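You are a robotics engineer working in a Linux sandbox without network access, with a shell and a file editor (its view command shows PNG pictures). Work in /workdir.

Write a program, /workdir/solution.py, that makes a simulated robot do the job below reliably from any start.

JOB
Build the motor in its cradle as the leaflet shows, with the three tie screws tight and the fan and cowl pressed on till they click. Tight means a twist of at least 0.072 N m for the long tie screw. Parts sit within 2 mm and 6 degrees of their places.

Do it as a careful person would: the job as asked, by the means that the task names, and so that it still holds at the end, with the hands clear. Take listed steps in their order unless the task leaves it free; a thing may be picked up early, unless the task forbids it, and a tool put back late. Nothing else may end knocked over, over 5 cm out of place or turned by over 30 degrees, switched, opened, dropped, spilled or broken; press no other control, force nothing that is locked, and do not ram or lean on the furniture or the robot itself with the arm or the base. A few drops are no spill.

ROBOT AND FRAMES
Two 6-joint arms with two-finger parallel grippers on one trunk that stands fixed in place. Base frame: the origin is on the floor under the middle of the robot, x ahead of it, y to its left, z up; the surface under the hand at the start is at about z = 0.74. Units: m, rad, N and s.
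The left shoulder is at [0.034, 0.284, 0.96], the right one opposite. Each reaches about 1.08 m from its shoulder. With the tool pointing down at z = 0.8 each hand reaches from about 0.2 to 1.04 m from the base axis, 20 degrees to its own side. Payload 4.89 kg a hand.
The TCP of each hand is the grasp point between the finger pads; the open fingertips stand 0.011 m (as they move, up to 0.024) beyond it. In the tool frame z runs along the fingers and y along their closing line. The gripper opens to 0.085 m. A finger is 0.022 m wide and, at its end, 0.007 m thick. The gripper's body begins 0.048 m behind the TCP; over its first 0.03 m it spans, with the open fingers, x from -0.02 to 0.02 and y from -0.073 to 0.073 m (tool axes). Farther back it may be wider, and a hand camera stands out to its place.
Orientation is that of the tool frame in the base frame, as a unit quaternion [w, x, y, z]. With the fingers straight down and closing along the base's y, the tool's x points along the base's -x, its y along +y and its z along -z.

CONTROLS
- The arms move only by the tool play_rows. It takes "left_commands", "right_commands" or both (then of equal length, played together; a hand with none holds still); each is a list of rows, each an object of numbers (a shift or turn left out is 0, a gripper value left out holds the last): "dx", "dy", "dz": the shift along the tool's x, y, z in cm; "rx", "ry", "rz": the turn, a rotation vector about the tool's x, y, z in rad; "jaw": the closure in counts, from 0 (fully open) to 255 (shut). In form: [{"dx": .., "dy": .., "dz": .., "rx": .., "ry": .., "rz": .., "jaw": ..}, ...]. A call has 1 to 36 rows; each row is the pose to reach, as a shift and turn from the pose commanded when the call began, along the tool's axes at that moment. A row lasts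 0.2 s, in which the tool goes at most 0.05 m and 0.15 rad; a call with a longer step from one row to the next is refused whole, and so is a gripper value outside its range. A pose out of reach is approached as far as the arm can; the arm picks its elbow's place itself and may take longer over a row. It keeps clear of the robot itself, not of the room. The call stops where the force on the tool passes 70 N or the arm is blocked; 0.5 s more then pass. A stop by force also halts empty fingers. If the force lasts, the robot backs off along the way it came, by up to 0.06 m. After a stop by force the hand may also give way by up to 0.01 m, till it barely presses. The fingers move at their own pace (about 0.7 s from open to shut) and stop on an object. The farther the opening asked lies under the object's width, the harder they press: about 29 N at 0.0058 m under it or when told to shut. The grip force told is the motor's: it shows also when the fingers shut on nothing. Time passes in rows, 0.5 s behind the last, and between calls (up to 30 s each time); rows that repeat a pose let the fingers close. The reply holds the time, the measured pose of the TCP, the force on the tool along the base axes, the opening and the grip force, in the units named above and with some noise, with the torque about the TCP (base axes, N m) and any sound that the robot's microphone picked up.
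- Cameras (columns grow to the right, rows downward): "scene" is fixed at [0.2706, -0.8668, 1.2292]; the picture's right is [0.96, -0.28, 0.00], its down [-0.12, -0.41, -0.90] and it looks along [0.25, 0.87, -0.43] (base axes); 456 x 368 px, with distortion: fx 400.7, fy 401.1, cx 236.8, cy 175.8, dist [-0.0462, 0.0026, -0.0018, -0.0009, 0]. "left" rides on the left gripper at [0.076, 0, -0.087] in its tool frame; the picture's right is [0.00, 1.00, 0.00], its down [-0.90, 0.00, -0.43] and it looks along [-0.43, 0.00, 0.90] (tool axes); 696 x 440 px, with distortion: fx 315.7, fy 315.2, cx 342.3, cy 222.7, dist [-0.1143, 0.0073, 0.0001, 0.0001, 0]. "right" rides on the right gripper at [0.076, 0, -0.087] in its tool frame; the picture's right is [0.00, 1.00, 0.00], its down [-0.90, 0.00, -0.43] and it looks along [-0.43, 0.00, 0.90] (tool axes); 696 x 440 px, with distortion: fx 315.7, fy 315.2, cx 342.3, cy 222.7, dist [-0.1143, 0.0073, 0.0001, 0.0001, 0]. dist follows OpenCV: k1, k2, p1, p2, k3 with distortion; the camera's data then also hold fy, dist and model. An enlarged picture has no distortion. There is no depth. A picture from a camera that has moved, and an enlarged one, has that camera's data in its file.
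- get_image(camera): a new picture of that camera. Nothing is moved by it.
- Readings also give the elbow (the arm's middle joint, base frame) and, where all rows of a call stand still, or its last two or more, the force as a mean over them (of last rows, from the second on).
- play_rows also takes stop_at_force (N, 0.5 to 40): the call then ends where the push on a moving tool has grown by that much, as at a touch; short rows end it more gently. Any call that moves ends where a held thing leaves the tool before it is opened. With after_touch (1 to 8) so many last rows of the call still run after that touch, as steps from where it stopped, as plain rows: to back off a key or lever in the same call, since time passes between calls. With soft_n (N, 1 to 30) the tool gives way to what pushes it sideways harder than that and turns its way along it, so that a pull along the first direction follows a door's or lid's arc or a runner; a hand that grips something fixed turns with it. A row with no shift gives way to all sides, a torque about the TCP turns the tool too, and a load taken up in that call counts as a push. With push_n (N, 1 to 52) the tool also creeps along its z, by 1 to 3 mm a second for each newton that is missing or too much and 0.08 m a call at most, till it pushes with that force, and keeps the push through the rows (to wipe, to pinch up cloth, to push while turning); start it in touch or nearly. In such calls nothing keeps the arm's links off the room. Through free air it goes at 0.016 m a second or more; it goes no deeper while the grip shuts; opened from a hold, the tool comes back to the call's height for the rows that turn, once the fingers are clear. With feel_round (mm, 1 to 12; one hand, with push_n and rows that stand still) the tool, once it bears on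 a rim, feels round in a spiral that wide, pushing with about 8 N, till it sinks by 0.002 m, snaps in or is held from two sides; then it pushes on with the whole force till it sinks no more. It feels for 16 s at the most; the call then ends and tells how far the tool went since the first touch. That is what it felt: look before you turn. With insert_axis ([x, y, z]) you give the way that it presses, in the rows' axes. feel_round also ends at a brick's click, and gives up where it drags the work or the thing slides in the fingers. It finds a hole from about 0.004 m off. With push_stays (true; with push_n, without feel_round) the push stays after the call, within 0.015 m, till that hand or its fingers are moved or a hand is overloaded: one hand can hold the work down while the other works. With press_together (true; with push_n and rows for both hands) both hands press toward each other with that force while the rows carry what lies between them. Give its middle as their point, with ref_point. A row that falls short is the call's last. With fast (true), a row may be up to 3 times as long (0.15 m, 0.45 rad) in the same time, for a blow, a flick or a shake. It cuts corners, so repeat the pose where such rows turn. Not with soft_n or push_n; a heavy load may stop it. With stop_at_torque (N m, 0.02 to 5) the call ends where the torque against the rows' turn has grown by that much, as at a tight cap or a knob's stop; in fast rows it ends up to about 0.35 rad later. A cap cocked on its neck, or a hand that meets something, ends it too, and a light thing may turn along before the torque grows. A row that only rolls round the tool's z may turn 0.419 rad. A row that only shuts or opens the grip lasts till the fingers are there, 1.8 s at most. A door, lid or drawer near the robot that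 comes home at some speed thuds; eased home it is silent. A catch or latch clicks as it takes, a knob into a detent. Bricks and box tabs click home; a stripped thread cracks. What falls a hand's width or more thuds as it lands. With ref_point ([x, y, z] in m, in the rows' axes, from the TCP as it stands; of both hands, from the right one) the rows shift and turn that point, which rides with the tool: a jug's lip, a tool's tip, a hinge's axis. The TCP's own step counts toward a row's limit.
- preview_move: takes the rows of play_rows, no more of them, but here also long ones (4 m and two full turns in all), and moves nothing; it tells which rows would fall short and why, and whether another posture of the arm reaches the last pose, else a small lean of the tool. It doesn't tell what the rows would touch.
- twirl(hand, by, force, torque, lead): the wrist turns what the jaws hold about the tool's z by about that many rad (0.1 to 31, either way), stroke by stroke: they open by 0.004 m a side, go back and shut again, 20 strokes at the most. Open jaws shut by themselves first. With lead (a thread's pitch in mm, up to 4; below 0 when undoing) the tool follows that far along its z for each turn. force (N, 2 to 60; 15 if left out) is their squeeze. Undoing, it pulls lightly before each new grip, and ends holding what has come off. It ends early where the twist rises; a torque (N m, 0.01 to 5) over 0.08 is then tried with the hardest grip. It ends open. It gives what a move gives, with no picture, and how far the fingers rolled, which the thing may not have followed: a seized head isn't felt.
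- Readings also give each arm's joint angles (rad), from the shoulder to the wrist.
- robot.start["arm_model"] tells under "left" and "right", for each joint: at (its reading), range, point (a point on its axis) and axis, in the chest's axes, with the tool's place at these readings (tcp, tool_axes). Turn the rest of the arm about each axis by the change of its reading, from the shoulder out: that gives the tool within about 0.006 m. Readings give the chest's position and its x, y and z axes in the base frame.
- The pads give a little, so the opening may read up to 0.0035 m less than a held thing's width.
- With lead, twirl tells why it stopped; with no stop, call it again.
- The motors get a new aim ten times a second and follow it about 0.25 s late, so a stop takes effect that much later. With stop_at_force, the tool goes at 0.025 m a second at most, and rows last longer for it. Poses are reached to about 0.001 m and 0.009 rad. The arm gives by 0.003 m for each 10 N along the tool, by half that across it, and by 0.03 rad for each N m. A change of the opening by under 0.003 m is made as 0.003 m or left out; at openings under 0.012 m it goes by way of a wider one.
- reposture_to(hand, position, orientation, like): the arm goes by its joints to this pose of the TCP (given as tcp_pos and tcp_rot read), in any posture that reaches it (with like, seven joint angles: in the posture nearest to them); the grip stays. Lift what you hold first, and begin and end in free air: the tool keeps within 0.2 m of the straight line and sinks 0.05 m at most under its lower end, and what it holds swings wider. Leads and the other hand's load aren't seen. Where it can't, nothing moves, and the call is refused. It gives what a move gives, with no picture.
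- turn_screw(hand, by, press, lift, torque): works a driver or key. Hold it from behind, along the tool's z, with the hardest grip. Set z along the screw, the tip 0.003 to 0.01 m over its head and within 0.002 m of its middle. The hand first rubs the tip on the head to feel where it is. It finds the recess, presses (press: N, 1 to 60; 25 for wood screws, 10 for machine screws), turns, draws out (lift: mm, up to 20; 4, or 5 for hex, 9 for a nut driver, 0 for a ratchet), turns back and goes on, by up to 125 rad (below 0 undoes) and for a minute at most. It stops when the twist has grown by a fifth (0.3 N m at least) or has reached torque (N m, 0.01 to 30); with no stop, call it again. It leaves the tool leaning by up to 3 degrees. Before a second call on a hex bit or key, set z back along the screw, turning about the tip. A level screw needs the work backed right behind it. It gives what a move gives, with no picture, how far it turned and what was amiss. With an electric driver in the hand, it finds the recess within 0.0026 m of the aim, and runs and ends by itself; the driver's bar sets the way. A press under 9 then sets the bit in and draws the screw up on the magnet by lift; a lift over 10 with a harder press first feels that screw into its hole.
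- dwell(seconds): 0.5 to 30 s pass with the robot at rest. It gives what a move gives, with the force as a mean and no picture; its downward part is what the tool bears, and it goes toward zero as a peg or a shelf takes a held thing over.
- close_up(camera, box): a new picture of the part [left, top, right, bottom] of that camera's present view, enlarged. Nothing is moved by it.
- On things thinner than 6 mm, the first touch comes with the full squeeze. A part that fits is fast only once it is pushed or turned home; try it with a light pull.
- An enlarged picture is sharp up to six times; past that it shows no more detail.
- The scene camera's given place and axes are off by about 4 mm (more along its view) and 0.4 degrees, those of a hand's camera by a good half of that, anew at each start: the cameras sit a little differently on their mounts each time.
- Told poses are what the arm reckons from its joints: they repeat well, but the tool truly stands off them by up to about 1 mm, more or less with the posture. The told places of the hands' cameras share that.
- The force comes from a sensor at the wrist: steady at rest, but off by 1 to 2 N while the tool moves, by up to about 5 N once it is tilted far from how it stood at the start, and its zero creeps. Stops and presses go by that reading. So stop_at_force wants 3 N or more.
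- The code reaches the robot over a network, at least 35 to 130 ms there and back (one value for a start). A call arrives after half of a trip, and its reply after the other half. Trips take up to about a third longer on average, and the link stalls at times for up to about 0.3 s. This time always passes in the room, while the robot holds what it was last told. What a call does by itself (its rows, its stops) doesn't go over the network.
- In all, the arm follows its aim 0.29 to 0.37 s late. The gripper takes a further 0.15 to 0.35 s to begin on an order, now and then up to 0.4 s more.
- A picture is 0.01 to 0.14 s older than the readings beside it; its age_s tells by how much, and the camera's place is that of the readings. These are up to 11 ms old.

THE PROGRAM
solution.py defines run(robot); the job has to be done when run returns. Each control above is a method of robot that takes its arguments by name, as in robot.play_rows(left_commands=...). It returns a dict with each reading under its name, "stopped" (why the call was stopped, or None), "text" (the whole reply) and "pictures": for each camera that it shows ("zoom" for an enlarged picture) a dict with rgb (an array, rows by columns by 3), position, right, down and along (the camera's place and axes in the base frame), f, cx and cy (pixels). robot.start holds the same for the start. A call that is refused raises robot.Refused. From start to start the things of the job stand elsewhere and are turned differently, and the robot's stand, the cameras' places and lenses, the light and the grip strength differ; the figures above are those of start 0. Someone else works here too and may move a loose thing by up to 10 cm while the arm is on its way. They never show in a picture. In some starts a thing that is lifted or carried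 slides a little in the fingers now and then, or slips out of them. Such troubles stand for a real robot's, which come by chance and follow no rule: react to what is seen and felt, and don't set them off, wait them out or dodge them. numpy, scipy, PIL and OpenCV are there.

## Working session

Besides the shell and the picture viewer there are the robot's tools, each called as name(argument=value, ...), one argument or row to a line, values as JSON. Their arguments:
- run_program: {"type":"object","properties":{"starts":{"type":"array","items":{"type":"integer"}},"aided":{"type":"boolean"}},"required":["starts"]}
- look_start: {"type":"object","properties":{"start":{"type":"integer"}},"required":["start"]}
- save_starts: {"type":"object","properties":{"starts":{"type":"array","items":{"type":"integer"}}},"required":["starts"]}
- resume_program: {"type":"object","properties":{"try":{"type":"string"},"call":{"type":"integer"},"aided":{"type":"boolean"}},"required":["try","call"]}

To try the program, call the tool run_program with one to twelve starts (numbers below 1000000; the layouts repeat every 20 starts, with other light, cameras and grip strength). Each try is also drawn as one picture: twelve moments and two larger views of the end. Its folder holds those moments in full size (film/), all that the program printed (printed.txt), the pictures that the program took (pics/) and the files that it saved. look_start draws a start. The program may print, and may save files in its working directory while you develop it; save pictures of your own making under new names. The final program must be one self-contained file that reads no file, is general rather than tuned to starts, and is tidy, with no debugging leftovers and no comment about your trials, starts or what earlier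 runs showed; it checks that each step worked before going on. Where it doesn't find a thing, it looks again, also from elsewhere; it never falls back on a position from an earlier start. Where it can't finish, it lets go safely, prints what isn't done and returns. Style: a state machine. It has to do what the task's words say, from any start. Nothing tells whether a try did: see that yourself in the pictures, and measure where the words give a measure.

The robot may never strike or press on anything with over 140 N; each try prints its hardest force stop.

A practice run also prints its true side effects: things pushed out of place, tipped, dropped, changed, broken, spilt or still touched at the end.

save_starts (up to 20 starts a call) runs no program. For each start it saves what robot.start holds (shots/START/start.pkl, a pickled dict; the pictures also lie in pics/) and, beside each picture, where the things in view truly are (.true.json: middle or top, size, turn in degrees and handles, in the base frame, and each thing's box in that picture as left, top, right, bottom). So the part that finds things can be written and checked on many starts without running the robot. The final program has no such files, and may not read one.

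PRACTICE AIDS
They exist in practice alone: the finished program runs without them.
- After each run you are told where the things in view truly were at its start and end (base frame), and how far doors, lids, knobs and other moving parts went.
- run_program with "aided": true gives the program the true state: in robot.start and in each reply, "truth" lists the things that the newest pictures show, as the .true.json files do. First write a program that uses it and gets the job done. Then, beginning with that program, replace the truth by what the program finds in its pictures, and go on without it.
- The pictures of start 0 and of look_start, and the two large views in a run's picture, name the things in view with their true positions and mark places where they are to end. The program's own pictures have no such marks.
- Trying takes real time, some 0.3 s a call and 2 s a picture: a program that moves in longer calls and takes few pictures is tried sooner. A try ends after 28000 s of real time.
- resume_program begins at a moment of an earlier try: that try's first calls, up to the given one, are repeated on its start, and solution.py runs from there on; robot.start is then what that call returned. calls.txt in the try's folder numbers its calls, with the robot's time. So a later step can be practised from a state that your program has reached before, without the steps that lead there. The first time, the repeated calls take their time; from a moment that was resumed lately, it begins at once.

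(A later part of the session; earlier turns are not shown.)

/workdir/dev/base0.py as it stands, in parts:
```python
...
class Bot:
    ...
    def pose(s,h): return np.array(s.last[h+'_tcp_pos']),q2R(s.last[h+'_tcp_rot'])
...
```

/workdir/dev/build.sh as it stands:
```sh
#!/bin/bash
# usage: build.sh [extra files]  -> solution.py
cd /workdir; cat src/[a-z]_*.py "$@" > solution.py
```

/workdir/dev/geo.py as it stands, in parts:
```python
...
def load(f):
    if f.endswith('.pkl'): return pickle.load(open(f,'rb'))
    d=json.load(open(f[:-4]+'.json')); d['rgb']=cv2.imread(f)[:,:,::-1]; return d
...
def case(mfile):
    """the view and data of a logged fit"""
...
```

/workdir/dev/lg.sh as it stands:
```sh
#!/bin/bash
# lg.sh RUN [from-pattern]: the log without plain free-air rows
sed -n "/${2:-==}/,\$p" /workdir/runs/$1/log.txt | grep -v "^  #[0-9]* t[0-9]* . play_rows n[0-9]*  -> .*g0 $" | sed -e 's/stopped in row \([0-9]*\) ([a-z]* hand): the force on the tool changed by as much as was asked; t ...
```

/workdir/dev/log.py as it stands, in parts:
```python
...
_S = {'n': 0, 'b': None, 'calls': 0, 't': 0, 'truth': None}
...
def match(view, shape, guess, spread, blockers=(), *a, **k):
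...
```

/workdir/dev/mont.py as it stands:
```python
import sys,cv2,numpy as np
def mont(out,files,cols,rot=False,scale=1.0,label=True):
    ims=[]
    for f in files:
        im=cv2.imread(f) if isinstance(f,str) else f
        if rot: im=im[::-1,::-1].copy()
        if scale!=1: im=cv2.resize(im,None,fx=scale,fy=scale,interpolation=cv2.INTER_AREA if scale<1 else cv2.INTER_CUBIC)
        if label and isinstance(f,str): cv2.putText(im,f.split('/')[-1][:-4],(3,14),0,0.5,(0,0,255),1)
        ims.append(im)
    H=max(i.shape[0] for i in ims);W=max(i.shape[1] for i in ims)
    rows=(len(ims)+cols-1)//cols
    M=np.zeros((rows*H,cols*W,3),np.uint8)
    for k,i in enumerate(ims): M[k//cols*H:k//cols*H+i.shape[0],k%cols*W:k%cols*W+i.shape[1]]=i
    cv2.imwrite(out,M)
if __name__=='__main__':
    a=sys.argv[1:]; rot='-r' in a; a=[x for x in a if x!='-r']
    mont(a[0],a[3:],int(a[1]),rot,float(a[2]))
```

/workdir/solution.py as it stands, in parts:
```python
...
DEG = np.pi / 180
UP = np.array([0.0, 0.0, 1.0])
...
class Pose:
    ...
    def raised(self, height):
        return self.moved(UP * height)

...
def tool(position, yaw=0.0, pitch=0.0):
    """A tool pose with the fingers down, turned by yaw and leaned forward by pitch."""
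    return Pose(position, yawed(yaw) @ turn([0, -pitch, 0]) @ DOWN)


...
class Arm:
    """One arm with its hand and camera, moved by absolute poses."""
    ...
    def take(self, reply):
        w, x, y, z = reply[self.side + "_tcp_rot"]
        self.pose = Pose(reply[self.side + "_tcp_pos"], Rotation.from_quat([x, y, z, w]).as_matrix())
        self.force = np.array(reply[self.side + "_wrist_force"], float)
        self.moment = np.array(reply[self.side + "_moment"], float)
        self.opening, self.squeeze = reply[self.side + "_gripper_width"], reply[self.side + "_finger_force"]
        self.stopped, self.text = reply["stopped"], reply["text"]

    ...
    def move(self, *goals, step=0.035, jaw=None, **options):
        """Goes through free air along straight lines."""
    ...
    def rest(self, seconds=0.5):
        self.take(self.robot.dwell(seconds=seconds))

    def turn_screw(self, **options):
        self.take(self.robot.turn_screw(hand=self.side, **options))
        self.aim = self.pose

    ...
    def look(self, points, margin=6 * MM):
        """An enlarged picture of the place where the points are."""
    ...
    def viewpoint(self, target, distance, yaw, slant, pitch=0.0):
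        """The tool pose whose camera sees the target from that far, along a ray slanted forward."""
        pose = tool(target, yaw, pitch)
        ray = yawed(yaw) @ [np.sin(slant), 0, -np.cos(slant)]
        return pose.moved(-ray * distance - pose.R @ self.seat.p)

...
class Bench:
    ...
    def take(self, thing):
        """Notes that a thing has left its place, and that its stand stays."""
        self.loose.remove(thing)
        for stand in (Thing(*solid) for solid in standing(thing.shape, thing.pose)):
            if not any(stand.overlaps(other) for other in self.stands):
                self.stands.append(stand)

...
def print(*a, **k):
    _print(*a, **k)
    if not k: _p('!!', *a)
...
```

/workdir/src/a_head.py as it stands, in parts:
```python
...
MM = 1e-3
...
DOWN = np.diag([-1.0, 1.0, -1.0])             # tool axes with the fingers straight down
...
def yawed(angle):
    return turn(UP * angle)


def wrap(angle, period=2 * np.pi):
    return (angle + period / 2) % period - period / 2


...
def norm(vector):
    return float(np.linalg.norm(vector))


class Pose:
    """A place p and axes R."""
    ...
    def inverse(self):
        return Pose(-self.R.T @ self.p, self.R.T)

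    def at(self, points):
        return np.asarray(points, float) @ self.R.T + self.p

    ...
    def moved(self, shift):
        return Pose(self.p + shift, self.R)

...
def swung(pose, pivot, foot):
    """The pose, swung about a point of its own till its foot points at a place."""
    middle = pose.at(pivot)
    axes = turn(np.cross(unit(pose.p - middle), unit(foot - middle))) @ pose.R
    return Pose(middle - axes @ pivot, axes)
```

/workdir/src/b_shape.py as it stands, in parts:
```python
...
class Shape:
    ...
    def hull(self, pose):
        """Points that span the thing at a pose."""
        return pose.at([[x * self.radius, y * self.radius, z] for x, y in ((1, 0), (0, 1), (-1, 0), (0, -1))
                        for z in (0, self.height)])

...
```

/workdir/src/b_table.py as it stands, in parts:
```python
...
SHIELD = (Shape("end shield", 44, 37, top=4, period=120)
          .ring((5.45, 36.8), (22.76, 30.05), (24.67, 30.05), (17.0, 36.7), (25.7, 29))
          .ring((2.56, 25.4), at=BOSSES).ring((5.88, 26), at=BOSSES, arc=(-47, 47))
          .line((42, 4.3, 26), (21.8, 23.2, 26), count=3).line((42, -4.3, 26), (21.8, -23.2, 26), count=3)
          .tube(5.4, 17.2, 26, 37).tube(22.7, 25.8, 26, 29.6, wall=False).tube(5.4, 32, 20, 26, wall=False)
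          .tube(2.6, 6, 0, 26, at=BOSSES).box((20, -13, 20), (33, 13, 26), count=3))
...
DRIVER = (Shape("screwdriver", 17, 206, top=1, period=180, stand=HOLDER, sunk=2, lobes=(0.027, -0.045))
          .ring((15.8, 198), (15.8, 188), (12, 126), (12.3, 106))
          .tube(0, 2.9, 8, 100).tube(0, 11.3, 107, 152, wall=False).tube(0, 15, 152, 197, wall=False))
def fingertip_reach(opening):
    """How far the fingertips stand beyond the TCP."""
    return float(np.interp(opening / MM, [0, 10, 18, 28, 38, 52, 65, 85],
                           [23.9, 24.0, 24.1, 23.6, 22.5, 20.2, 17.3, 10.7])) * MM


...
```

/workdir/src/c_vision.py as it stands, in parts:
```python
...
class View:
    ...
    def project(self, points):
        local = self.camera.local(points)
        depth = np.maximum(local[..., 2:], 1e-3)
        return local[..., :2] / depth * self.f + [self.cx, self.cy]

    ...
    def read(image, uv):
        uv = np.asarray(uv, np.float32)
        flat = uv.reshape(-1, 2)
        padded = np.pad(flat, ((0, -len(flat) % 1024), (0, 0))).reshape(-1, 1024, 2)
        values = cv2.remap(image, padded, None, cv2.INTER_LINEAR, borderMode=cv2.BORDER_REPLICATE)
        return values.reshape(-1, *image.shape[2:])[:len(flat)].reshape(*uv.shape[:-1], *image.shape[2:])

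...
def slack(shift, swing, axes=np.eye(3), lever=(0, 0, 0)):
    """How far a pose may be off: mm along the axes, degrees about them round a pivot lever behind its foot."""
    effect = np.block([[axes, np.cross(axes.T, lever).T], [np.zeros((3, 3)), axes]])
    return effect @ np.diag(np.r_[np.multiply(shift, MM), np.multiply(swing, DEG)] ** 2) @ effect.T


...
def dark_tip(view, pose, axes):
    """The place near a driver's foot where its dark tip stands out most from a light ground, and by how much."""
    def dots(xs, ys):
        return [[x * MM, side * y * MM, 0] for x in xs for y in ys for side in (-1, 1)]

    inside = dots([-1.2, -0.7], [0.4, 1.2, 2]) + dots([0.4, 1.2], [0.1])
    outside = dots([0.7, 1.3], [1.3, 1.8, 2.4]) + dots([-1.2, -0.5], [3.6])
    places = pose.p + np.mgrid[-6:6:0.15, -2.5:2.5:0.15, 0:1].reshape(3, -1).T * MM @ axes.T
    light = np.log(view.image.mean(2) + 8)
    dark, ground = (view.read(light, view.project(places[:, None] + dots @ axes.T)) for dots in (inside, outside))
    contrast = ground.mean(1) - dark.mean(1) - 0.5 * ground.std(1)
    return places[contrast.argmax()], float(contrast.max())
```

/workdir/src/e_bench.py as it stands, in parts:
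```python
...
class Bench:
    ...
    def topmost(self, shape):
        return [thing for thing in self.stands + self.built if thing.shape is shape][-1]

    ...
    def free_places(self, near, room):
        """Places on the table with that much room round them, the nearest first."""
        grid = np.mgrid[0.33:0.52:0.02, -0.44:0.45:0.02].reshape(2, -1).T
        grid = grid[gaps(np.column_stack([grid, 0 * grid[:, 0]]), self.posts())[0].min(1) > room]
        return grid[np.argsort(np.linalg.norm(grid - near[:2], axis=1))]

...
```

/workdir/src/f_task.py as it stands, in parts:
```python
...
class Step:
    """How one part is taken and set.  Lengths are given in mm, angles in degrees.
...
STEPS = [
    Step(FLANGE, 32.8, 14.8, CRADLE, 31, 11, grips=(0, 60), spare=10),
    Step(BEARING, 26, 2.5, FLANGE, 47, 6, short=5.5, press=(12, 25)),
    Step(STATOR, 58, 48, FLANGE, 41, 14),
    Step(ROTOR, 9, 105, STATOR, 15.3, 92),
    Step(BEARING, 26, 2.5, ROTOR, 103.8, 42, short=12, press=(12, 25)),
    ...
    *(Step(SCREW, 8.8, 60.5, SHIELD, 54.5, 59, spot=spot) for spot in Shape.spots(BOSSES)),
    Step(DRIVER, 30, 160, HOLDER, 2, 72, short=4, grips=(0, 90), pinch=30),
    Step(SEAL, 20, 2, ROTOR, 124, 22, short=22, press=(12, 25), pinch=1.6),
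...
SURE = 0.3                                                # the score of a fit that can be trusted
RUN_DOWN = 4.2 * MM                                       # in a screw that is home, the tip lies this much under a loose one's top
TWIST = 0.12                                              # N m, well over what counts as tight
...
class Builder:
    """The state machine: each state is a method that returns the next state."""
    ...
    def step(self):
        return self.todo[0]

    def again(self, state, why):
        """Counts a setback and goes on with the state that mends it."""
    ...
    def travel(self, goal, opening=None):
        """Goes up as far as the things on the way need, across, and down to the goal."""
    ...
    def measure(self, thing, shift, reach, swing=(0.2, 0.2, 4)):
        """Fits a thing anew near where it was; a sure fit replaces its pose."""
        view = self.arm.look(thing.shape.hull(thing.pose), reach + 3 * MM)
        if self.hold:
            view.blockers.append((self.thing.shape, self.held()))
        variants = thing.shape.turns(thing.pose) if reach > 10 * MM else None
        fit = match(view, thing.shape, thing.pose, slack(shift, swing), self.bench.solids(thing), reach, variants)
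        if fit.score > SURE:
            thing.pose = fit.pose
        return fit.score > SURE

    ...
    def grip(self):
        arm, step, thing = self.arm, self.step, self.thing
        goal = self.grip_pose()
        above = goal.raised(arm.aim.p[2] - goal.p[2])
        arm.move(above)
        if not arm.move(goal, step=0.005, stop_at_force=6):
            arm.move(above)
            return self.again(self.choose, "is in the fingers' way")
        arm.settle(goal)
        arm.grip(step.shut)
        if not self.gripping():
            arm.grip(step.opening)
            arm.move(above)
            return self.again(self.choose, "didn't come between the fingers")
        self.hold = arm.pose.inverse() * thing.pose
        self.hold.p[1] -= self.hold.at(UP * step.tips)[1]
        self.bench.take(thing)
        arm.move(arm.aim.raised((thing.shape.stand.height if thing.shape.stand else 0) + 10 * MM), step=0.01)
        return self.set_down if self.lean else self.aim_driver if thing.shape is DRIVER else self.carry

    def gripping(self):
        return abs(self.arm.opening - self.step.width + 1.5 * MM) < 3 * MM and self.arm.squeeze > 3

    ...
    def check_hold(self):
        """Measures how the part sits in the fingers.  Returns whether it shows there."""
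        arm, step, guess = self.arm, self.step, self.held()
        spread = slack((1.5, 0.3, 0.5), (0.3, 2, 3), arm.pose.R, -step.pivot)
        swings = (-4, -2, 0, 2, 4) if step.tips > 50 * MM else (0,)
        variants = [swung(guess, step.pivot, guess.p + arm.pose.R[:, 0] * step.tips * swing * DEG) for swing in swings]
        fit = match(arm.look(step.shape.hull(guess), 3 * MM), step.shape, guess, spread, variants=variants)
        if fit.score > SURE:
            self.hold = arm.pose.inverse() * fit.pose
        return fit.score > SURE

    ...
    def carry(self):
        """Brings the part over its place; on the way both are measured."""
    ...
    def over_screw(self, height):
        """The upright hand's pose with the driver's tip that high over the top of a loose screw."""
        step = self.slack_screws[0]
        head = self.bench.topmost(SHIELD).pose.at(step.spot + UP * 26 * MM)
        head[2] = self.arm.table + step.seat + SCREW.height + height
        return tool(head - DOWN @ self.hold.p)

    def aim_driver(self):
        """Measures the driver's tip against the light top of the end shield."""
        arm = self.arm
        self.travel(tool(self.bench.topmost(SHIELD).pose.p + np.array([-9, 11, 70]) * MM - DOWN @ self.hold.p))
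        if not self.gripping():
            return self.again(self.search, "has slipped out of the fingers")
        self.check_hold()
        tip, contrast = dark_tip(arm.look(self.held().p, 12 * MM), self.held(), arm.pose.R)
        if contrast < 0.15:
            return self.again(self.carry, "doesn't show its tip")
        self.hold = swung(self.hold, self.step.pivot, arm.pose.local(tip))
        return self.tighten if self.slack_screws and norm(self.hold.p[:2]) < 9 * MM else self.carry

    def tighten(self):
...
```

```bash
cd /workdir; dev/lg.sh 025_start0 "#237" 200 | sed "s/{'by.*}//" | grep -E "turn_screw|tip|fit|sf|==" | grep -v "== aim\|== tight" | head -48;  python3 - <<'E'
import cv2,glob,numpy as np
ims=[cv2.imread(f)[100:340,230:470] for f in sorted(glob.glob('runs/025_start0/m*_tip.jpg'))[:5]]
cv2.imwrite('v/a.png',np.hstack(ims))
E
```

```text
   fit m003 screwdriver score 0.48 at (448.4 36.6 157.6) yaw 0.3 tilt (0.2 -0.1) moved [ 0.19 -0.28  0.49] dyaw 0.3 check_hold
   tip m004 contrast 0.15 at (448.1 36.5 157.6) moved [-0.3 -0.1 -0. ]
!! the screwdriver doesn't show its tip; trying again
== carry screwdriver  (call 240, t 425)
   fit m005 screwdriver score 0.50 at (448.2 36.2 158.1) yaw 0.9 tilt (0.1 -0.0) moved [-0.19 -0.46  0.55] dyaw 0.6 check_hold
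   fit m006 screwdriver holder score 0.34 at (516.3 -298.0 1.1) yaw 4.6 tilt (0.7 -0.1) moved [-0.69  0.25  0.01] dyaw 0.3 measure
   fit m007 screwdriver score 0.51 at (517.5 -298.2 82.8) yaw 7.2 tilt (-0.0 -0.1) moved [0.29 0.03 0.12] dyaw 2.6 check_hold
== insert screwdriver  (call 245, t 431)
== check screwdriver  (call 250, t 447)
   fit m008 screwdriver score 0.64 at (517.1 -297.5 3.8) yaw 5.4 tilt (-0.0 -0.0) moved [-0.3   0.54  0.96] dyaw 0.9 measure
== choose screwdriver  (call 253, t 450)
== locate screwdriver  (call 254, t 450)
   fit m009 screwdriver score 0.65 at (517.3 -297.9 3.0) yaw 6.5 tilt (0.0 0.0) moved [ 0.18 -0.38  0.15] dyaw 1.1 measure
   fit m010 screwdriver score 0.58 at (517.2 -297.9 3.1) yaw 6.3 tilt (0.0 -0.0) moved [-0.11  0.03  0.1 ] dyaw -0.3 measure
== grip screwdriver  (call 258, t 454)
  #260 t459 r n14 sf6 -> (517.5 -297.8 185.9) h6.2 lean(0.4 -0.2) F[-0.5, -0.3, 0.1] w43.5 g0 
   fit m011 screwdriver score 0.43 at (445.9 36.4 157.9) yaw -1.3 tilt (0.1 -0.2) moved [-0.26  0.17  0.41] dyaw -1.3 check_hold
   tip m012 contrast 0.18 at (445.4 36.1 157.9) moved [-0.45 -0.25  0.  ]
  #267 t472 r n18 sf4 -> (494.0 24.7 302.2) h-0.1 lean(0.1 -0.0) F[-0.6, 0.2, -0.1] w29.9 g29 STOP12
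  #269 t527 r turn_screw n0  -> (494.2 23.8 305.1) h-96.1 lean(-0.0 -0.2) F[-0.5, -0.1, -0.8] w29.9 g29 turned: 9.687
  #270 t578 r turn_screw n0  -> (493.2 22.9 303.7) h-96.9 lean(-0.1 -0.4) F[-0.2, -0.2, -1.1] w29.6 g29 turned: 16.022
  #271 t624 r turn_screw n0  -> (491.6 23.9 302.2) h-80.7 lean(0.2 -0.6) F[-0.5, 0.0, -0.8] w29.6 g29 turned: 16.93
  #272 t635 r turn_screw n0  -> (493.0 23.9 296.3) h-77.8 lean(-0.0 -0.4) F[-0.7, -0.3, 0.1] w29.6 g28 turned: 3.91 | stopped: the twist has grown
   fit m013 screwdriver score 0.37 at (445.9 37.5 157.9) yaw 1.2 tilt (0.6 -0.3) moved [-1.36  1.51  0.59] dyaw 2.5 check_hold
   tip m014 contrast 0.31 at (446.3 37.5 157.9) moved [0.45 0.05 0.  ]
  #278 t646 r n18 sf4 -> (437.9 56.4 302.3) h-0.1 lean(0.2 -0.1) F[-0.1, -0.1, 0.3] w29.6 g29 STOP11
  #280 t701 r turn_screw n0  -> (436.2 57.2 304.9) h-96.6 lean(-0.4 -0.8) F[-0.3, -0.3, -1.0] w29.6 g29 turned: 12.13
  #281 t752 r turn_screw n0  -> (436.4 57.1 302.1) h-81.0 lean(0.1 -0.8) F[-0.4, -0.2, -1.2] w29.6 g29 turned: 14.242
  #282 t799 r turn_screw n0  -> (437.2 58.6 302.6) h31.0 lean(0.8 0.1) F[-0.2, -0.3, 0.1] w29.6 g29 turned: 6.248 | stopped: the twist has grown
   fit m015 screwdriver score 0.40 at (445.8 35.1 157.2) yaw 5.2 tilt (-0.1 -0.2) moved [-1.59 -0.72 -0.  ] dyaw 3.5 check_hold
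   tip m016 contrast 0.34 at (443.8 34.9 157.2) moved [-1.95 -0.27  0.  ]
  #288 t807 r n18 sf4 -> (442.2 56.7 303.5) h0.3 lean(-0.5 0.2) F[-1.1, 0.0, 0.2] w29.6 g29 STOP10
  #290 t828 r turn_screw n0  -> (437.1 59.0 302.5) h14.9 lean(1.1 -0.1) F[-0.5, -0.2, 0.9] w29.6 g29 turned: 0.052 | stopped: the twist has grown
   fit m017 screwdriver score 0.41 at (449.0 35.6 157.2) yaw 8.3 tilt (-0.1 0.1) moved [ 1.71 -0.12  0.13] dyaw 3.7 check_hold
   tip m018 contrast 0.32 at (446.9 35.7 157.2) moved [-2.1   0.06  0.01]
  #296 t836 r n18 sf4 -> (442.1 56.4 303.5) h-0.1 lean(-0.1 0.2) F[-0.5, -0.2, 0.5] w29.6 g28 STOP10
  #298 t858 r turn_screw n0  -> (438.2 58.0 302.6) h0.5 lean(1.0 -0.2) F[-0.3, -0.7, 0.8] w29.6 g29 turned: 0.052 | stopped: the twist has grown
   fit m019 screwdriver score 0.42 at (448.7 35.7 157.6) yaw 10.4 tilt (0.0 -0.0) moved [ 1.48 -0.04  0.04] dyaw 2.0 check_hold
   tip m020 contrast 0.38 at (446.9 35.7 157.6) moved [-1.8   0.05  0.  ]
  #304 t866 r n18 sf4 -> (442.7 57.6 302.3) h-0.1 lean(-0.2 -0.1) F[-0.7, -0.5, 0.2] w29.6 g29 STOP11
  #306 t883 r turn_screw n0  -> (440.0 57.6 302.3) h-9.1 lean(0.8 -0.3) F[0.1, -0.2, 1.0] w29.6 g29 turned: 0.855 | stopped: the twist has grown
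   fit m021 screwdriver score 0.41 at (447.7 35.5 157.6) yaw 10.8 tilt (0.5 0.3) moved [ 1.04 -0.17  0.09] dyaw 0.5 check_hold
   tip m022 contrast 0.36 at (445.7 35.7 157.6) moved [-1.95  0.2   0.01]
  #312 t892 r n18 sf4 -> (443.4 57.1 303.1) h-0.2 lean(-0.2 0.1) F[-1.0, -0.5, 0.4] w29.6 g29 STOP10
  #314 t911 r turn_screw n0  -> (437.9 58.8 302.5) h-19.6 lean(1.5 -1.0) F[-0.2, -0.4, 1.0] w29.6 g29 turned: 0.838 | stopped: the twist has grown
   fit m023 screwdriver score 0.46 at (448.9 35.4 157.4) yaw 11.4 tilt (0.7 -0.0) moved [ 0.98 -0.52  0.04] dyaw 0.1 check_hold
   tip m024 contrast 0.34 at (446.7 35.4 157.4) moved [-2.25  0.04  0.01]
  #320 t919 r n18 sf4 -> (446.0 57.4 304.7) h0.3 lean(-0.3 -0.0) F[-0.6, -0.5, 0.3] w29.6 g29 STOP8
```

View /workdir/v/a.png

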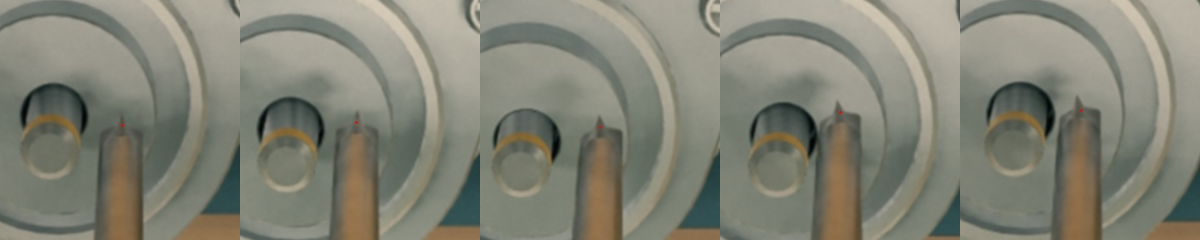

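```bash
cd /workdir; cat > dev/x4.py <<'E'
def run(robot):
    L,R=Arm(robot,'left') if 'left' in robot.start['pictures'] else None,None
E
cat > dev/x4.py <<'E'
def run(robot):
    import pickle
    robot.start['pictures']=pickle.load(open('/workdir/shots/0/start.pkl','rb'))['pictures']
    s0=pickle.load(open('/workdir/shots/0/start.pkl','rb')); now=robot.start; robot.start=s0
    L,R=Arm(robot,'left'),Arm(robot,'right')
    for a in (L,R): a.take(now); a.aim=a.pose
    head=np.array([0.436,0.058,0.858]); ims=[]
    def shot():
        v=L.look([head-UP*0.012,head+UP*0.02]); ims.append(np.uint8(v.image[:,180:520,::-1])); print(R.pose.p*1000,R.force,R.moment,R.stopped)
    L.move(tool([0.436,0.4,1.1],-90*DEG)); L.move(L.viewpoint(head,0.24,-90*DEG,80*DEG,35*DEG)); shot()
    R.move(R.aim.raised(-0.012),step=0.001,stop_at_force=8); R.rest(); shot()
    R.move(R.aim.raised(0.006)); 
    R.turn_screw(by=60,press=20,lift=4,torque=0.12); print(R.text[-200:]); shot()
    R.move(R.aim.raised(0.012)); shot()
    cv2.imwrite('side.png',np.hstack(ims))
E
cat src/[a-d]_*.py dev/x4.py > solution.py
```

```text
(no output)
```

resume_program(
  try="025_start0",
  call=282,
  aided=true,
)

```text
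start 0: the program ran to its end; ended at 846 s after 11 calls; force stops 0; side effects: mo driver is still touched; picture: runs/026_start0/film.png
truly, at the start (base frame, m): round motor flange middle [0.356, 0.097, 0.752], turned -95.0 degrees; small sealed bearing middle [0.336, 0.321, 0.744], turned -122.0 degrees; small sealed bearing middle [0.413, 0.394, 0.744], turned -104.0 degrees; finned motor stator middle [0.567, 0.148, 0.773], turned -80.0 degrees; motor rotor middle [0.495, 0.315, 0.81], turned -90.0 degrees; motor end shield middle [0.358, -0.033, 0.759], turned -105.0 degrees; rubber shaft seal middle [0.423, -0.266, 0.744], turned -88.0 degrees; long tie screw middle [0.525, -0.127, 0.776], turned -90.0 degrees; long tie screw middle [0.525, -0.165, 0.776], turned -90.0 degrees; long tie screw middle [0.525, -0.203, 0.776], turned -90.0 degrees; cooling fan middle [0.38, -0.164, 0.746], turned -120.0 degrees; fan cowl middle [0.363, -0.362, 0.76], turned -114.0 degrees; cross screwdriver middle [0.518, -0.295, 0.845], turned 102.0 degrees; masking tape middle [0.805, -0.335, 0.752], turned -84.0 degrees; marker pen middle [0.805, -0.505, 0.749], turned -25.0 degrees; leaflet middle [0.784, 0.003, 0.873], turned -85.0 degrees
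truly, at the end (base frame, m): round motor flange middle [0.455, 0.025, 0.783], turned -90.0 degrees; finned motor stator middle [0.455, 0.025, 0.814], turned -80.0 degrees; motor rotor middle [0.455, 0.025, 0.82], turned -90.0 degrees; motor end shield middle [0.462, 0.025, 0.847], turned -90.0 degrees; rubber shaft seal middle [0.423, -0.266, 0.744], turned -88.0 degrees; long tie screw middle [0.493, 0.025, 0.823], turned -88.0 degrees; long tie screw middle [0.436, 0.058, 0.828], turned -105.0 degrees; long tie screw middle [0.436, -0.008, 0.828], turned -31.0 degrees; cooling fan middle [0.38, -0.164, 0.746], turned -120.0 degrees; fan cowl middle [0.363, -0.362, 0.76], turned -114.0 degrees; cross screwdriver middle [0.549, -0.01, 0.855], turned 117.0 degrees; leaflet middle [0.784, 0.003, 0.873], turned -85.0 degrees; ear defenders middle [0.805, 0.475, 0.781], turned -75.0 degrees; masking tape middle [0.805, -0.335, 0.752], turned -84.0 degrees
[551.  -11.2 925.7] [-0.4 -0.3 -1.3] [ 0.04 -0.07  0.  ] the bit has found no recess
[551.3 -11.1 925.4] [-0.4 -0.5 -0.1] [ 0.04 -0.01  0.  ] None
569, -0.368]
right_elbow: [0.213, -0.3331, 1.3472]
chest position: [-0.0002, 0.0, 0.96]
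chest axes: [[1.0, 0.0, 0.0], [0.0, 1.0, 0.0], [0.0, 0.0, 1.0]]
turned: 0.0
stopped: the bit has found no recess
[552.6 -12.5 925.1] [-0.1 -0.2 -0.1] [ 0.05 -0.03 -0.02] the bit has found no recess
[552.8 -12.4 937.3] [-0.4 -0.4 -1.2] [ 0.05 -0.08 -0.02] None
```

```bash
cd /workdir; sed -i 's/if contrast < 0.15:/if contrast < 0.08:/' src/f_task.py; cat > dev/cfg.py <<'E'
RESUME = '/workdir/runs/018_start0/s228_choose.pkl'
def HOOK(b):
    b.todo=STEPS[9:]; b.slack_screws=STEPS[6:9]*2; b.setbacks=0; b.lean=0.
    L=b.arms['left']; c=np.array([0.45,0.035,0.86])
    L.move(tool([0.45,0.42,1.1],-90*DEG)); L.move(L.viewpoint(c,0.25,-90*DEG,78*DEG,40*DEG))
    def shot():
        head=b.over_screw(0).at(b.hold.p); v=L.look([head-UP*0.012,head+UP*0.012]); u,w=v.project(head).astype(int)
        im=np.uint8(v.image[:,:,::-1]).copy(); u=np.clip(u,90,600); w=np.clip(w,120,320); im=im[w-120:w+120,u-90:u+90].copy()
        cv2.putText(im,'%d %.1f'%(_S['calls']-1,b.arm.pose.p[2]*1000-740),(3,14),0,.5,(0,0,255),1); cv2.imwrite('side%03d.png'%_S['calls'],im)
    ts=Arm.turn_screw
    def turn_screw(self,**k):
        if 'turned' not in self.text: shot()
        ts(self,**k); shot()
    Arm.turn_screw=turn_screw
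def STOP(b, name): return b.setbacks>1 or name=='carry'
E
dev/build.sh dev/log.py dev/cfg.py
```

```text
(no output)
```

resume_program(
  try="018_start0",
  call=228,
  aided=true,
)

```text
start 0: the program ran to its end; ended at 606 s after 35 calls; force stops 0; side effects: mo driver is still touched; picture: runs/027_start0/film.png
truly, at the start (base frame, m): round motor flange middle [0.356, 0.097, 0.752], turned -95.0 degrees; small sealed bearing middle [0.336, 0.321, 0.744], turned -122.0 degrees; small sealed bearing middle [0.413, 0.394, 0.744], turned -104.0 degrees; finned motor stator middle [0.567, 0.148, 0.773], turned -80.0 degrees; motor rotor middle [0.495, 0.315, 0.81], turned -90.0 degrees; motor end shield middle [0.358, -0.033, 0.759], turned -105.0 degrees; rubber shaft seal middle [0.423, -0.266, 0.744], turned -88.0 degrees; long tie screw middle [0.525, -0.127, 0.776], turned -90.0 degrees; long tie screw middle [0.525, -0.165, 0.776], turned -90.0 degrees; long tie screw middle [0.525, -0.203, 0.776], turned -90.0 degrees; cooling fan middle [0.38, -0.164, 0.746], turned -120.0 degrees; fan cowl middle [0.363, -0.362, 0.76], turned -114.0 degrees; cross screwdriver middle [0.518, -0.295, 0.845], turned 102.0 degrees; masking tape middle [0.805, -0.335, 0.752], turned -84.0 degrees; marker pen middle [0.805, -0.505, 0.749], turned -25.0 degrees; leaflet middle [0.784, 0.003, 0.873], turned -85.0 degrees
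truly, at the end (base frame, m): round motor flange middle [0.455, 0.025, 0.783], turned -90.0 degrees; finned motor stator middle [0.455, 0.025, 0.814], turned -80.0 degrees; motor rotor middle [0.455, 0.025, 0.82], turned -90.0 degrees; motor end shield middle [0.461, 0.025, 0.846], turned -89.0 degrees; rubber shaft seal middle [0.423, -0.266, 0.744], turned -88.0 degrees; long tie screw middle [0.493, 0.025, 0.825], turned -106.0 degrees; long tie screw middle [0.436, 0.058, 0.828], turned -105.0 degrees; long tie screw middle [0.436, -0.008, 0.828], turned -29.0 degrees; cooling fan middle [0.38, -0.164, 0.746], turned -120.0 degrees; fan cowl middle [0.363, -0.362, 0.76], turned -114.0 degrees; cross screwdriver middle [0.494, 0.019, 0.974], turned -149.0 degrees; leaflet middle [0.784, 0.003, 0.873], turned -85.0 degrees
the screwdriver didn't get the screw tight; trying again
the screwdriver didn't get the screw tight; trying again
calls 263 t 606.4 todo ['screwdriver', 'seal', 'fan', 'cowl']
```

```bash
cd /workdir; dev/lg.sh 027_start0 "== aim" 200 | sed "s/{'by.*}//" | grep -E "turn_screw|tip|sf" | head -48;  python3 dev/mont.py v/a.png 6 1.2 runs/027_start0/side*.png
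```

```text
   tip m004 contrast 0.09 at (443.8 35.0 157.5) moved [-4.04 -1.17 -0.03]
  #244 t436 r n18 sf4 -> (498.4 25.8 304.3) h-0.2 lean(0.2 -0.0) F[-0.7, -0.2, 0.4] w29.9 g29 STOP9
  #247 t503 r turn_screw n0  -> (493.2 20.7 308.5) h-105.3 lean(0.1 -0.8) F[-0.5, -0.3, -1.2] w29.6 g29 turned: 2.461
  #249 t565 r turn_screw n0  -> (493.6 22.7 309.7) h-105.3 lean(1.3 -0.4) F[-0.3, 0.0, -0.9] w29.6 g29 turned: 12.497
  #251 t577 r turn_screw n0  -> (486.8 27.5 305.0) h-101.3 lean(1.6 -0.7) F[0.0, 0.1, -1.3] w29.6 g28 turned: 0.0 | stopped: the bit has found no rece
   tip m006 contrast 0.43 at (444.9 36.0 157.5) moved [-1.95  0.06 -0.01]
  #258 t587 r n18 sf4 -> (500.4 24.7 304.6) h0.2 lean(-0.1 0.1) F[-0.8, -0.9, 0.3] w29.6 g29 STOP8
  #261 t604 r turn_screw n0  -> (500.5 20.5 290.8) h92.6 lean(-1.4 0.2) F[-0.3, -0.5, -1.1] w29.6 g29 turned: 0.0 | stopped: the bit has slid off the 
```

View /workdir/v/a.png

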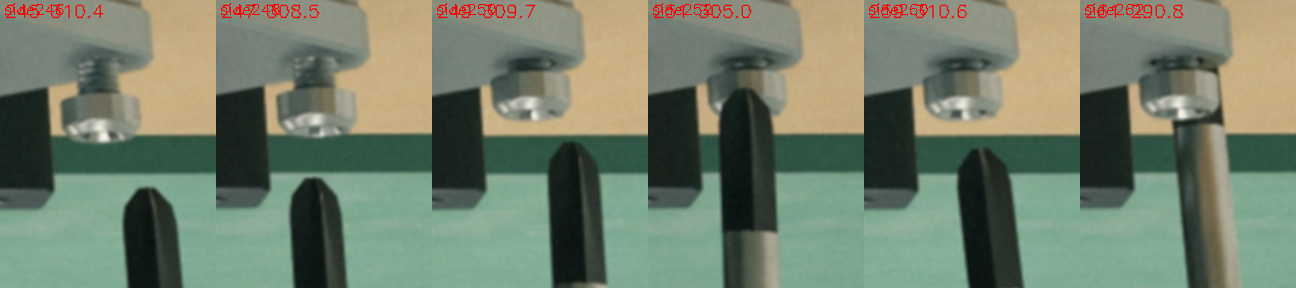

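```bash
cd /workdir; cat > dev/t8.py <<'E'
from geo import *
import time
R='/workdir/runs/'
for f in sorted(glob.glob(R+'027*/m*aim*driver.pkl'))+sorted(glob.glob(R+'025*/m*aim*driver.pkl'))[:6]+sorted(glob.glob(R+'023*/m*aim*driver.pkl'))[:3]+sorted(glob.glob(R+'024*/m*aim*driver.pkl'))+sorted(glob.glob(R+'021*/m*grip*driver.pkl')):
    v,m=case(f); tl=m['tool']; piv=UP*.178; t0=time.time()
    g0=tl*Pose([0,0,.183],DOWN@yawed(0.05))
    var=[swung(g0,piv,g0.p+tl.R[:,0]*.16*d*DEG).moved(tl.R[:,2]*z*MM) for d in (-4,-2,0,2,4) for z in (-3,0,3,6,9)]
    fit=match(v,DRIVER,g0,slack((2,.3,2),(.3,2,4),tl.R,-piv),variants=var,tries=4)
    h=tl.inverse()*fit.pose; print(f[14:29],round(fit.score,2),h.p*1000,h.at(piv)*1000,round(wrap(fit.pose.yaw)/DEG,1),'old',(tl.inverse()*m['fit']).p*1000,round(time.time()-t0,2))
E
cd dev; python3 t8.py
```

```text
027_start0/m003 0.49 [  0.67  -0.66 181.58] [-0.51  0.13  3.58] 1.2 old [  0.21   0.66 182.43] 0.14
027_start0/m005 0.52 [  5.48  -0.14 185.92] [-0.81  0.33  8.03] 7.2 old [  5.03  -0.22 182.41] 0.12
025_start0/m003 0.51 [  0.09   0.23 180.37] [0.33 0.36 2.37] 2.1 old [  0.18   0.21 183.02] 0.11
025_start0/m011 0.46 [  0.09   0.49 181.71] [0.93 0.38 3.71] -0.2 old [ -0.     0.5  182.59] 0.11
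025_start0/m013 0.47 [ -0.73   1.54 179.36] [2.46 0.8  1.39] 5.8 old [  1.81   1.75 182.  ] 0.12
025_start0/m015 0.5 [  2.87   0.85 186.81] [1.15 0.2  8.82] 8.1 old [  2.96   1.09 182.01] 0.12
025_start0/m017 0.5 [  3.58   0.49 186.82] [1.33 0.45 8.84] 7.8 old [  3.19   0.73 181.87] 0.11
025_start0/m019 0.49 [  4.23   0.63 186.94] [1.06 0.43 8.96] 7.3 old [  3.82   0.74 181.83] 0.12
023_start0/m003 0.55 [  2.55   0.61 180.59] [1.62 0.51 2.59] 1.3 old [  0.72   0.58 182.99] 0.12
023_start0/m005 0.52 [  6.33   0.14 182.42] [1.98 0.46 4.47] 6.6 old [  4.7    0.28 182.97] 0.11
023_start0/m007 0.55 [  6.95   0.91 182.39] [1.93 0.66 4.46] 7.1 old [  5.11   0.97 182.82] 0.11
024_start0/m003 0.56 [  1.01   0.1  180.2 ] [0.27 0.43 2.2 ] 1.8 old [  1.6    0.1  182.65] 0.11
024_start0/m005 0.53 [  1.11   0.36 180.04] [0.09 0.14 2.05] 7.4 old [  1.56   0.3  182.49] 0.11
024_start0/m007 0.52 [  1.65   1.21 179.77] [0.25 0.7  1.78] 6.9 old [ -6.1    1.53 182.27] 0.12
024_start0/m009 0.5 [  2.01   0.66 181.47] [-0.51  0.4   3.49] 7.1 old [ -6.94   0.6  182.14] 0.12
024_start0/m011 0.46 [  4.5    0.44 184.68] [-0.7   0.41  6.76] 6.9 old [  0.8    1.04 182.08] 0.12
024_start0/m013 0.47 [  5.58   0.68 184.86] [-0.23  0.47  6.95] 6.9 old [ -8.47   1.13 182.39] 0.12
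021_start0/m003 0.52 [  3.08   1.22 181.67] [-0.07  0.52  3.7 ] 5.0 old [  0.82   1.39 182.11] 0.12
021_start0/m005 0.57 [  5.64   1.05 179.69] [1.63 0.25 1.74] 5.2 old [  3.63   1.25 181.98] 0.12
021_start0/m007 0.47 [  8.1    1.31 180.62] [0.92 0.61 2.76] 3.6 old [  6.07   1.61 181.52] 0.12
021_start0/m009 0.47 [ 11.33   1.53 180.21] [1.33 0.59 2.5 ] 4.5 old [  9.03   1.35 180.89] 0.11
```

```bash
cd /workdir; python3 - <<'E'
s=open('src/c_vision.py').read()
s=s.replace("light = np.log(view.image.mean(2) + 8)","light = np.log(view.image[..., np.argmax(view.tint)] + 8)")
s=s.replace("stands out most from a light ground","stands out most from the table")
open('src/c_vision.py','w').write(s)
s=open('src/f_task.py').read()
a=s.index('        spread = slack((1.5'); b=s.index('        if fit.score > SURE:\n            self.hold =')
s=s[:a]+'''        spread = slack((2, 0.3, 1.5 if step.tips > 50 * MM else 0.5), (0.3, 2, 3), arm.pose.R, -step.pivot)
        swings, slides = ((-4, -2, 0, 2, 4), (-3, 0, 3, 6, 9)) if step.tips > 50 * MM else ((0,), (0,))
        variants = [swung(guess, step.pivot, guess.p + arm.pose.R[:, 0] * step.tips * swing * DEG).raised(-slide * MM)
                    for swing in swings for slide in slides]
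        fit = match(arm.look(step.shape.hull(guess), 3 * MM), step.shape, guess, spread, variants=variants, tries=4)
'''+s[b:]
a=s.index('    def aim_driver'); b=s.index('        if not self.gripping():\n            return self.again(self.search, "has slipped out of the fingers")\n        self.check_hold()')
s=s[:a]+'''    def aim_driver(self):
        """Measures the driver's tip against the bare table beside the motor."""
        arm, shield = self.arm, self.bench.topmost(SHIELD).pose.p
        x, y = self.bench.free_places(shield, 35 * MM)[self.setbacks]
        self.travel(tool([x - 45 * MM, y, shield[2] + 70 * MM] - DOWN @ self.hold.p))
'''+s[b:]
s=s.replace('''        if contrast < 0.08:
            return self.again(self.carry, "doesn't show its tip")
''','''        if contrast < 0.25:
            return self.again(self.aim_driver, "doesn't show its tip")
''')
s=s.replace('''        return self.tighten if self.slack_screws and norm(self.hold.p[:2]) < 9 * MM else self.carry
''','''        askew = norm(self.hold.p - UP * (self.step.tips + fingertip_reach(arm.opening))) > 8 * MM
        return self.tighten if self.slack_screws and not askew else self.carry
''')
s=s.replace("RUN_DOWN = 4.2 * MM ","RUN_DOWN = 5.5 * MM ")
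s=s.replace("Step(DRIVER, 30, 160,","Step(DRIVER, 30, 149,")
open('src/f_task.py','w').write(s)
E
sed -i "s/^def STOP.*/def STOP(b, name): return b.setbacks>3/" dev/cfg.py
python3 - <<'E'
s=open('/workdir/dev/cfg.py').read()
s=s.replace("    Arm.turn_screw=turn_screw\n","    Arm.turn_screw=turn_screw\n    c0=Builder.carry\n    def carry(self):\n        if not self.slack_screws and L.aim.p[2]<1.1: L.move(L.aim.moved([0,0.15,0.1]),tool([0.4,0.5,1.15]))\n        return c0(self)\n    Builder.carry=carry\n")
open('/workdir/dev/cfg.py','w').write(s)
E
dev/build.sh dev/log.py dev/cfg.py
```

```text
(no output)
```

resume_program(
  try="018_start0",
  call=228,
  aided=true,
)

```text
start 0: the program ran to its end; ended at 884 s after 97 calls; force stops 0; side effects: mo driver is still touched; picture: runs/028_start0/film.png
truly, at the start (base frame, m): round motor flange middle [0.356, 0.097, 0.752], turned -95.0 degrees; small sealed bearing middle [0.336, 0.321, 0.744], turned -122.0 degrees; small sealed bearing middle [0.413, 0.394, 0.744], turned -104.0 degrees; finned motor stator middle [0.567, 0.148, 0.773], turned -80.0 degrees; motor rotor middle [0.495, 0.315, 0.81], turned -90.0 degrees; motor end shield middle [0.358, -0.033, 0.759], turned -105.0 degrees; rubber shaft seal middle [0.423, -0.266, 0.744], turned -88.0 degrees; long tie screw middle [0.525, -0.127, 0.776], turned -90.0 degrees; long tie screw middle [0.525, -0.165, 0.776], turned -90.0 degrees; long tie screw middle [0.525, -0.203, 0.776], turned -90.0 degrees; cooling fan middle [0.38, -0.164, 0.746], turned -120.0 degrees; fan cowl middle [0.363, -0.362, 0.76], turned -114.0 degrees; cross screwdriver middle [0.518, -0.295, 0.845], turned 102.0 degrees; masking tape middle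 [0.805, -0.335, 0.752], turned -84.0 degrees; marker pen middle [0.805, -0.505, 0.749], turned -25.0 degrees; leaflet middle [0.784, 0.003, 0.873], turned -85.0 degrees
truly, at the end (base frame, m): round motor flange middle [0.455, 0.025, 0.783], turned -90.0 degrees; finned motor stator middle [0.455, 0.025, 0.814], turned -81.0 degrees; motor rotor middle [0.455, 0.025, 0.82], turned -90.0 degrees; motor end shield middle [0.461, 0.025, 0.846], turned -90.0 degrees; rubber shaft seal middle [0.423, -0.266, 0.744], turned -88.0 degrees; long tie screw middle [0.493, 0.025, 0.823], turned -70.0 degrees; long tie screw middle [0.436, 0.058, 0.824], turned 135.0 degrees; long tie screw middle [0.436, -0.008, 0.828], turned -29.0 degrees; cooling fan middle [0.38, -0.164, 0.746], turned -120.0 degrees; fan cowl middle [0.363, -0.362, 0.76], turned -114.0 degrees; cross screwdriver middle [0.435, 0.062, 0.977], turned 141.0 degrees; leaflet middle [0.784, 0.003, 0.873], turned -85.0 degrees
the screwdriver didn't get the screw tight; trying again
the screwdriver didn't get the screw tight; trying again
the screwdriver didn't get the screw tight; trying again
the screwdriver didn't get the screw tight; trying again
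calls 325 t 884.0 todo ['screwdriver', 'seal', 'fan', 'cowl']
```

```bash
cd /workdir; dev/lg.sh 028_start0 "== aim" 220 | sed "s/{'by.*}//" | grep -E "turn_screw|tip|sf|hold  |    hold" | uniq | head -48;  python3 dev/mont.py v/a.png 8 0.95 runs/028_start0/side*.png
```

```text
   tip m004 contrast 0.43 at (424.5 119.1 159.8) moved [-0.6  -0.25  0.  ]
    hold [  1.12  -0.18 170.29] (-0.6 0.2)
  #244 t439 r n18 sf4 -> (495.7 25.1 291.5) h0.2 lean(-0.3 -0.0) F[-0.6, -0.7, 0.1] w29.6 g29 STOP9
  #247 t494 r turn_screw n0  -> (492.9 24.2 294.5) h-95.7 lean(0.1 -0.7) F[-0.5, -0.4, -1.3] w29.6 g29 turned: 9.704
  #249 t546 r turn_screw n0  -> (493.2 23.6 292.2) h-75.9 lean(0.2 -0.9) F[-0.5, -0.2, -1.0] w29.6 g28 turned: 15.917
  #251 t595 r turn_screw n0  -> (494.7 24.6 285.4) h107.9 lean(-0.5 1.3) F[-0.2, -0.4, -0.3] w29.6 g29 turned: 12.811 | stopped: the twist has grown
    hold [  1.12  -0.18 170.29] (-0.6 0.2)
   tip m006 contrast 0.35 at (428.0 117.8 159.3) moved [ 5.56 -2.47 -0.03]
    hold [ -1.97  -1.78 168.28] (0.9 0.8)
  #258 t608 r n18 sf4 -> (434.7 59.5 281.6) h-0.0 lean(-0.5 0.1) F[-0.4, 0.0, 0.6] w29.6 g29 STOP18
  #261 t624 r turn_screw n0  -> (433.2 59.8 217.0) h-0.0 lean(-1.0 0.2) F[-3.0, 0.1, -0.3] w29.6 g29 turned: 0.0 | stopped: no touch within 4 cm
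    hold [ -1.97  -1.78 168.28] (0.9 0.8)
   tip m008 contrast 0.62 at (356.9 -57.2 156.8) moved [-1.2   0.5  -0.01]
    hold [  6.06   1.21 168.26] (-1.9 -0.0)
  #269 t638 r n18 sf4 -> (441.9 57.4 291.1) h-0.0 lean(0.3 -0.1) F[-0.8, -0.5, 0.5] w29.6 g29 STOP9
  #272 t706 r turn_screw n0  -> (435.0 57.4 293.8) h-92.3 lean(0.3 -2.3) F[-0.3, -0.4, -1.1] w29.6 g28 turned: 17.244
  #274 t727 r turn_screw n0  -> (435.4 58.1 287.5) h47.0 lean(2.2 1.6) F[-0.9, 0.2, 0.9] w29.6 g29 turned: 3.665 | stopped: the twist has grown
    hold [  6.06   1.21 168.26] (-1.9 -0.0)
   tip m010 contrast 0.59 at (323.3 -21.2 156.9) moved [-0.75  0.34  0.  ]
    hold [  7.28   1.25 168.47] (-2.4 -0.3)
    hold [  6.3    0.37 168.17] (-1.9 -0.1)
  #300 t766 r n16 sf6 -> (517.8 -299.7 175.6) h4.1 lean(-0.1 0.2) F[-0.3, -0.1, 0.3] w43.5 g0 
    hold [ -1.01   0.25 172.96] (-0.4 -0.1)
   tip m018 contrast 0.56 at (324.7 -18.2 159.8) moved [-0.3   0.35  0.  ]
    hold [ -0.17   1.14 170.01] (-0.3 -0.3)
  #308 t782 r n18 sf4 -> (436.4 56.4 289.6) h0.1 lean(0.0 0.0) F[-0.7, 0.0, 0.4] w29.9 g29 STOP11
  #311 t846 r turn_screw n0  -> (436.5 57.6 291.9) h-91.9 lean(-0.0 -0.3) F[-0.5, -0.6, -1.4] w29.9 g28 turned: 12.113
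  #313 t853 r turn_screw n0  -> (436.5 57.7 286.9) h66.7 lean(0.3 -0.1) F[-0.3, -0.1, 0.8] w29.9 g29 turned: 0.087 | stopped: the twist has grown
    hold [ -0.17   1.14 170.01] (-0.3 -0.3)
   tip m020 contrast 0.61 at (383.4 120.4 157.9) moved [-0.9  0.2  0. ]
    hold [  1.4    1.11 169.9 ] (-0.7 -0.2)
  #320 t864 r n18 sf4 -> (438.4 56.3 288.0) h0.1 lean(-0.3 0.2) F[-0.3, 0.0, 0.2] w29.9 g29 STOP13
  #323 t882 r turn_screw n0  -> (436.9 57.8 287.1) h40.2 lean(0.3 -0.0) F[-0.5, -1.0, 0.8] w29.9 g28 turned: 0.052 | stopped: the twist has grown
    hold [  1.4    1.11 169.9 ] (-0.7 -0.2)
```

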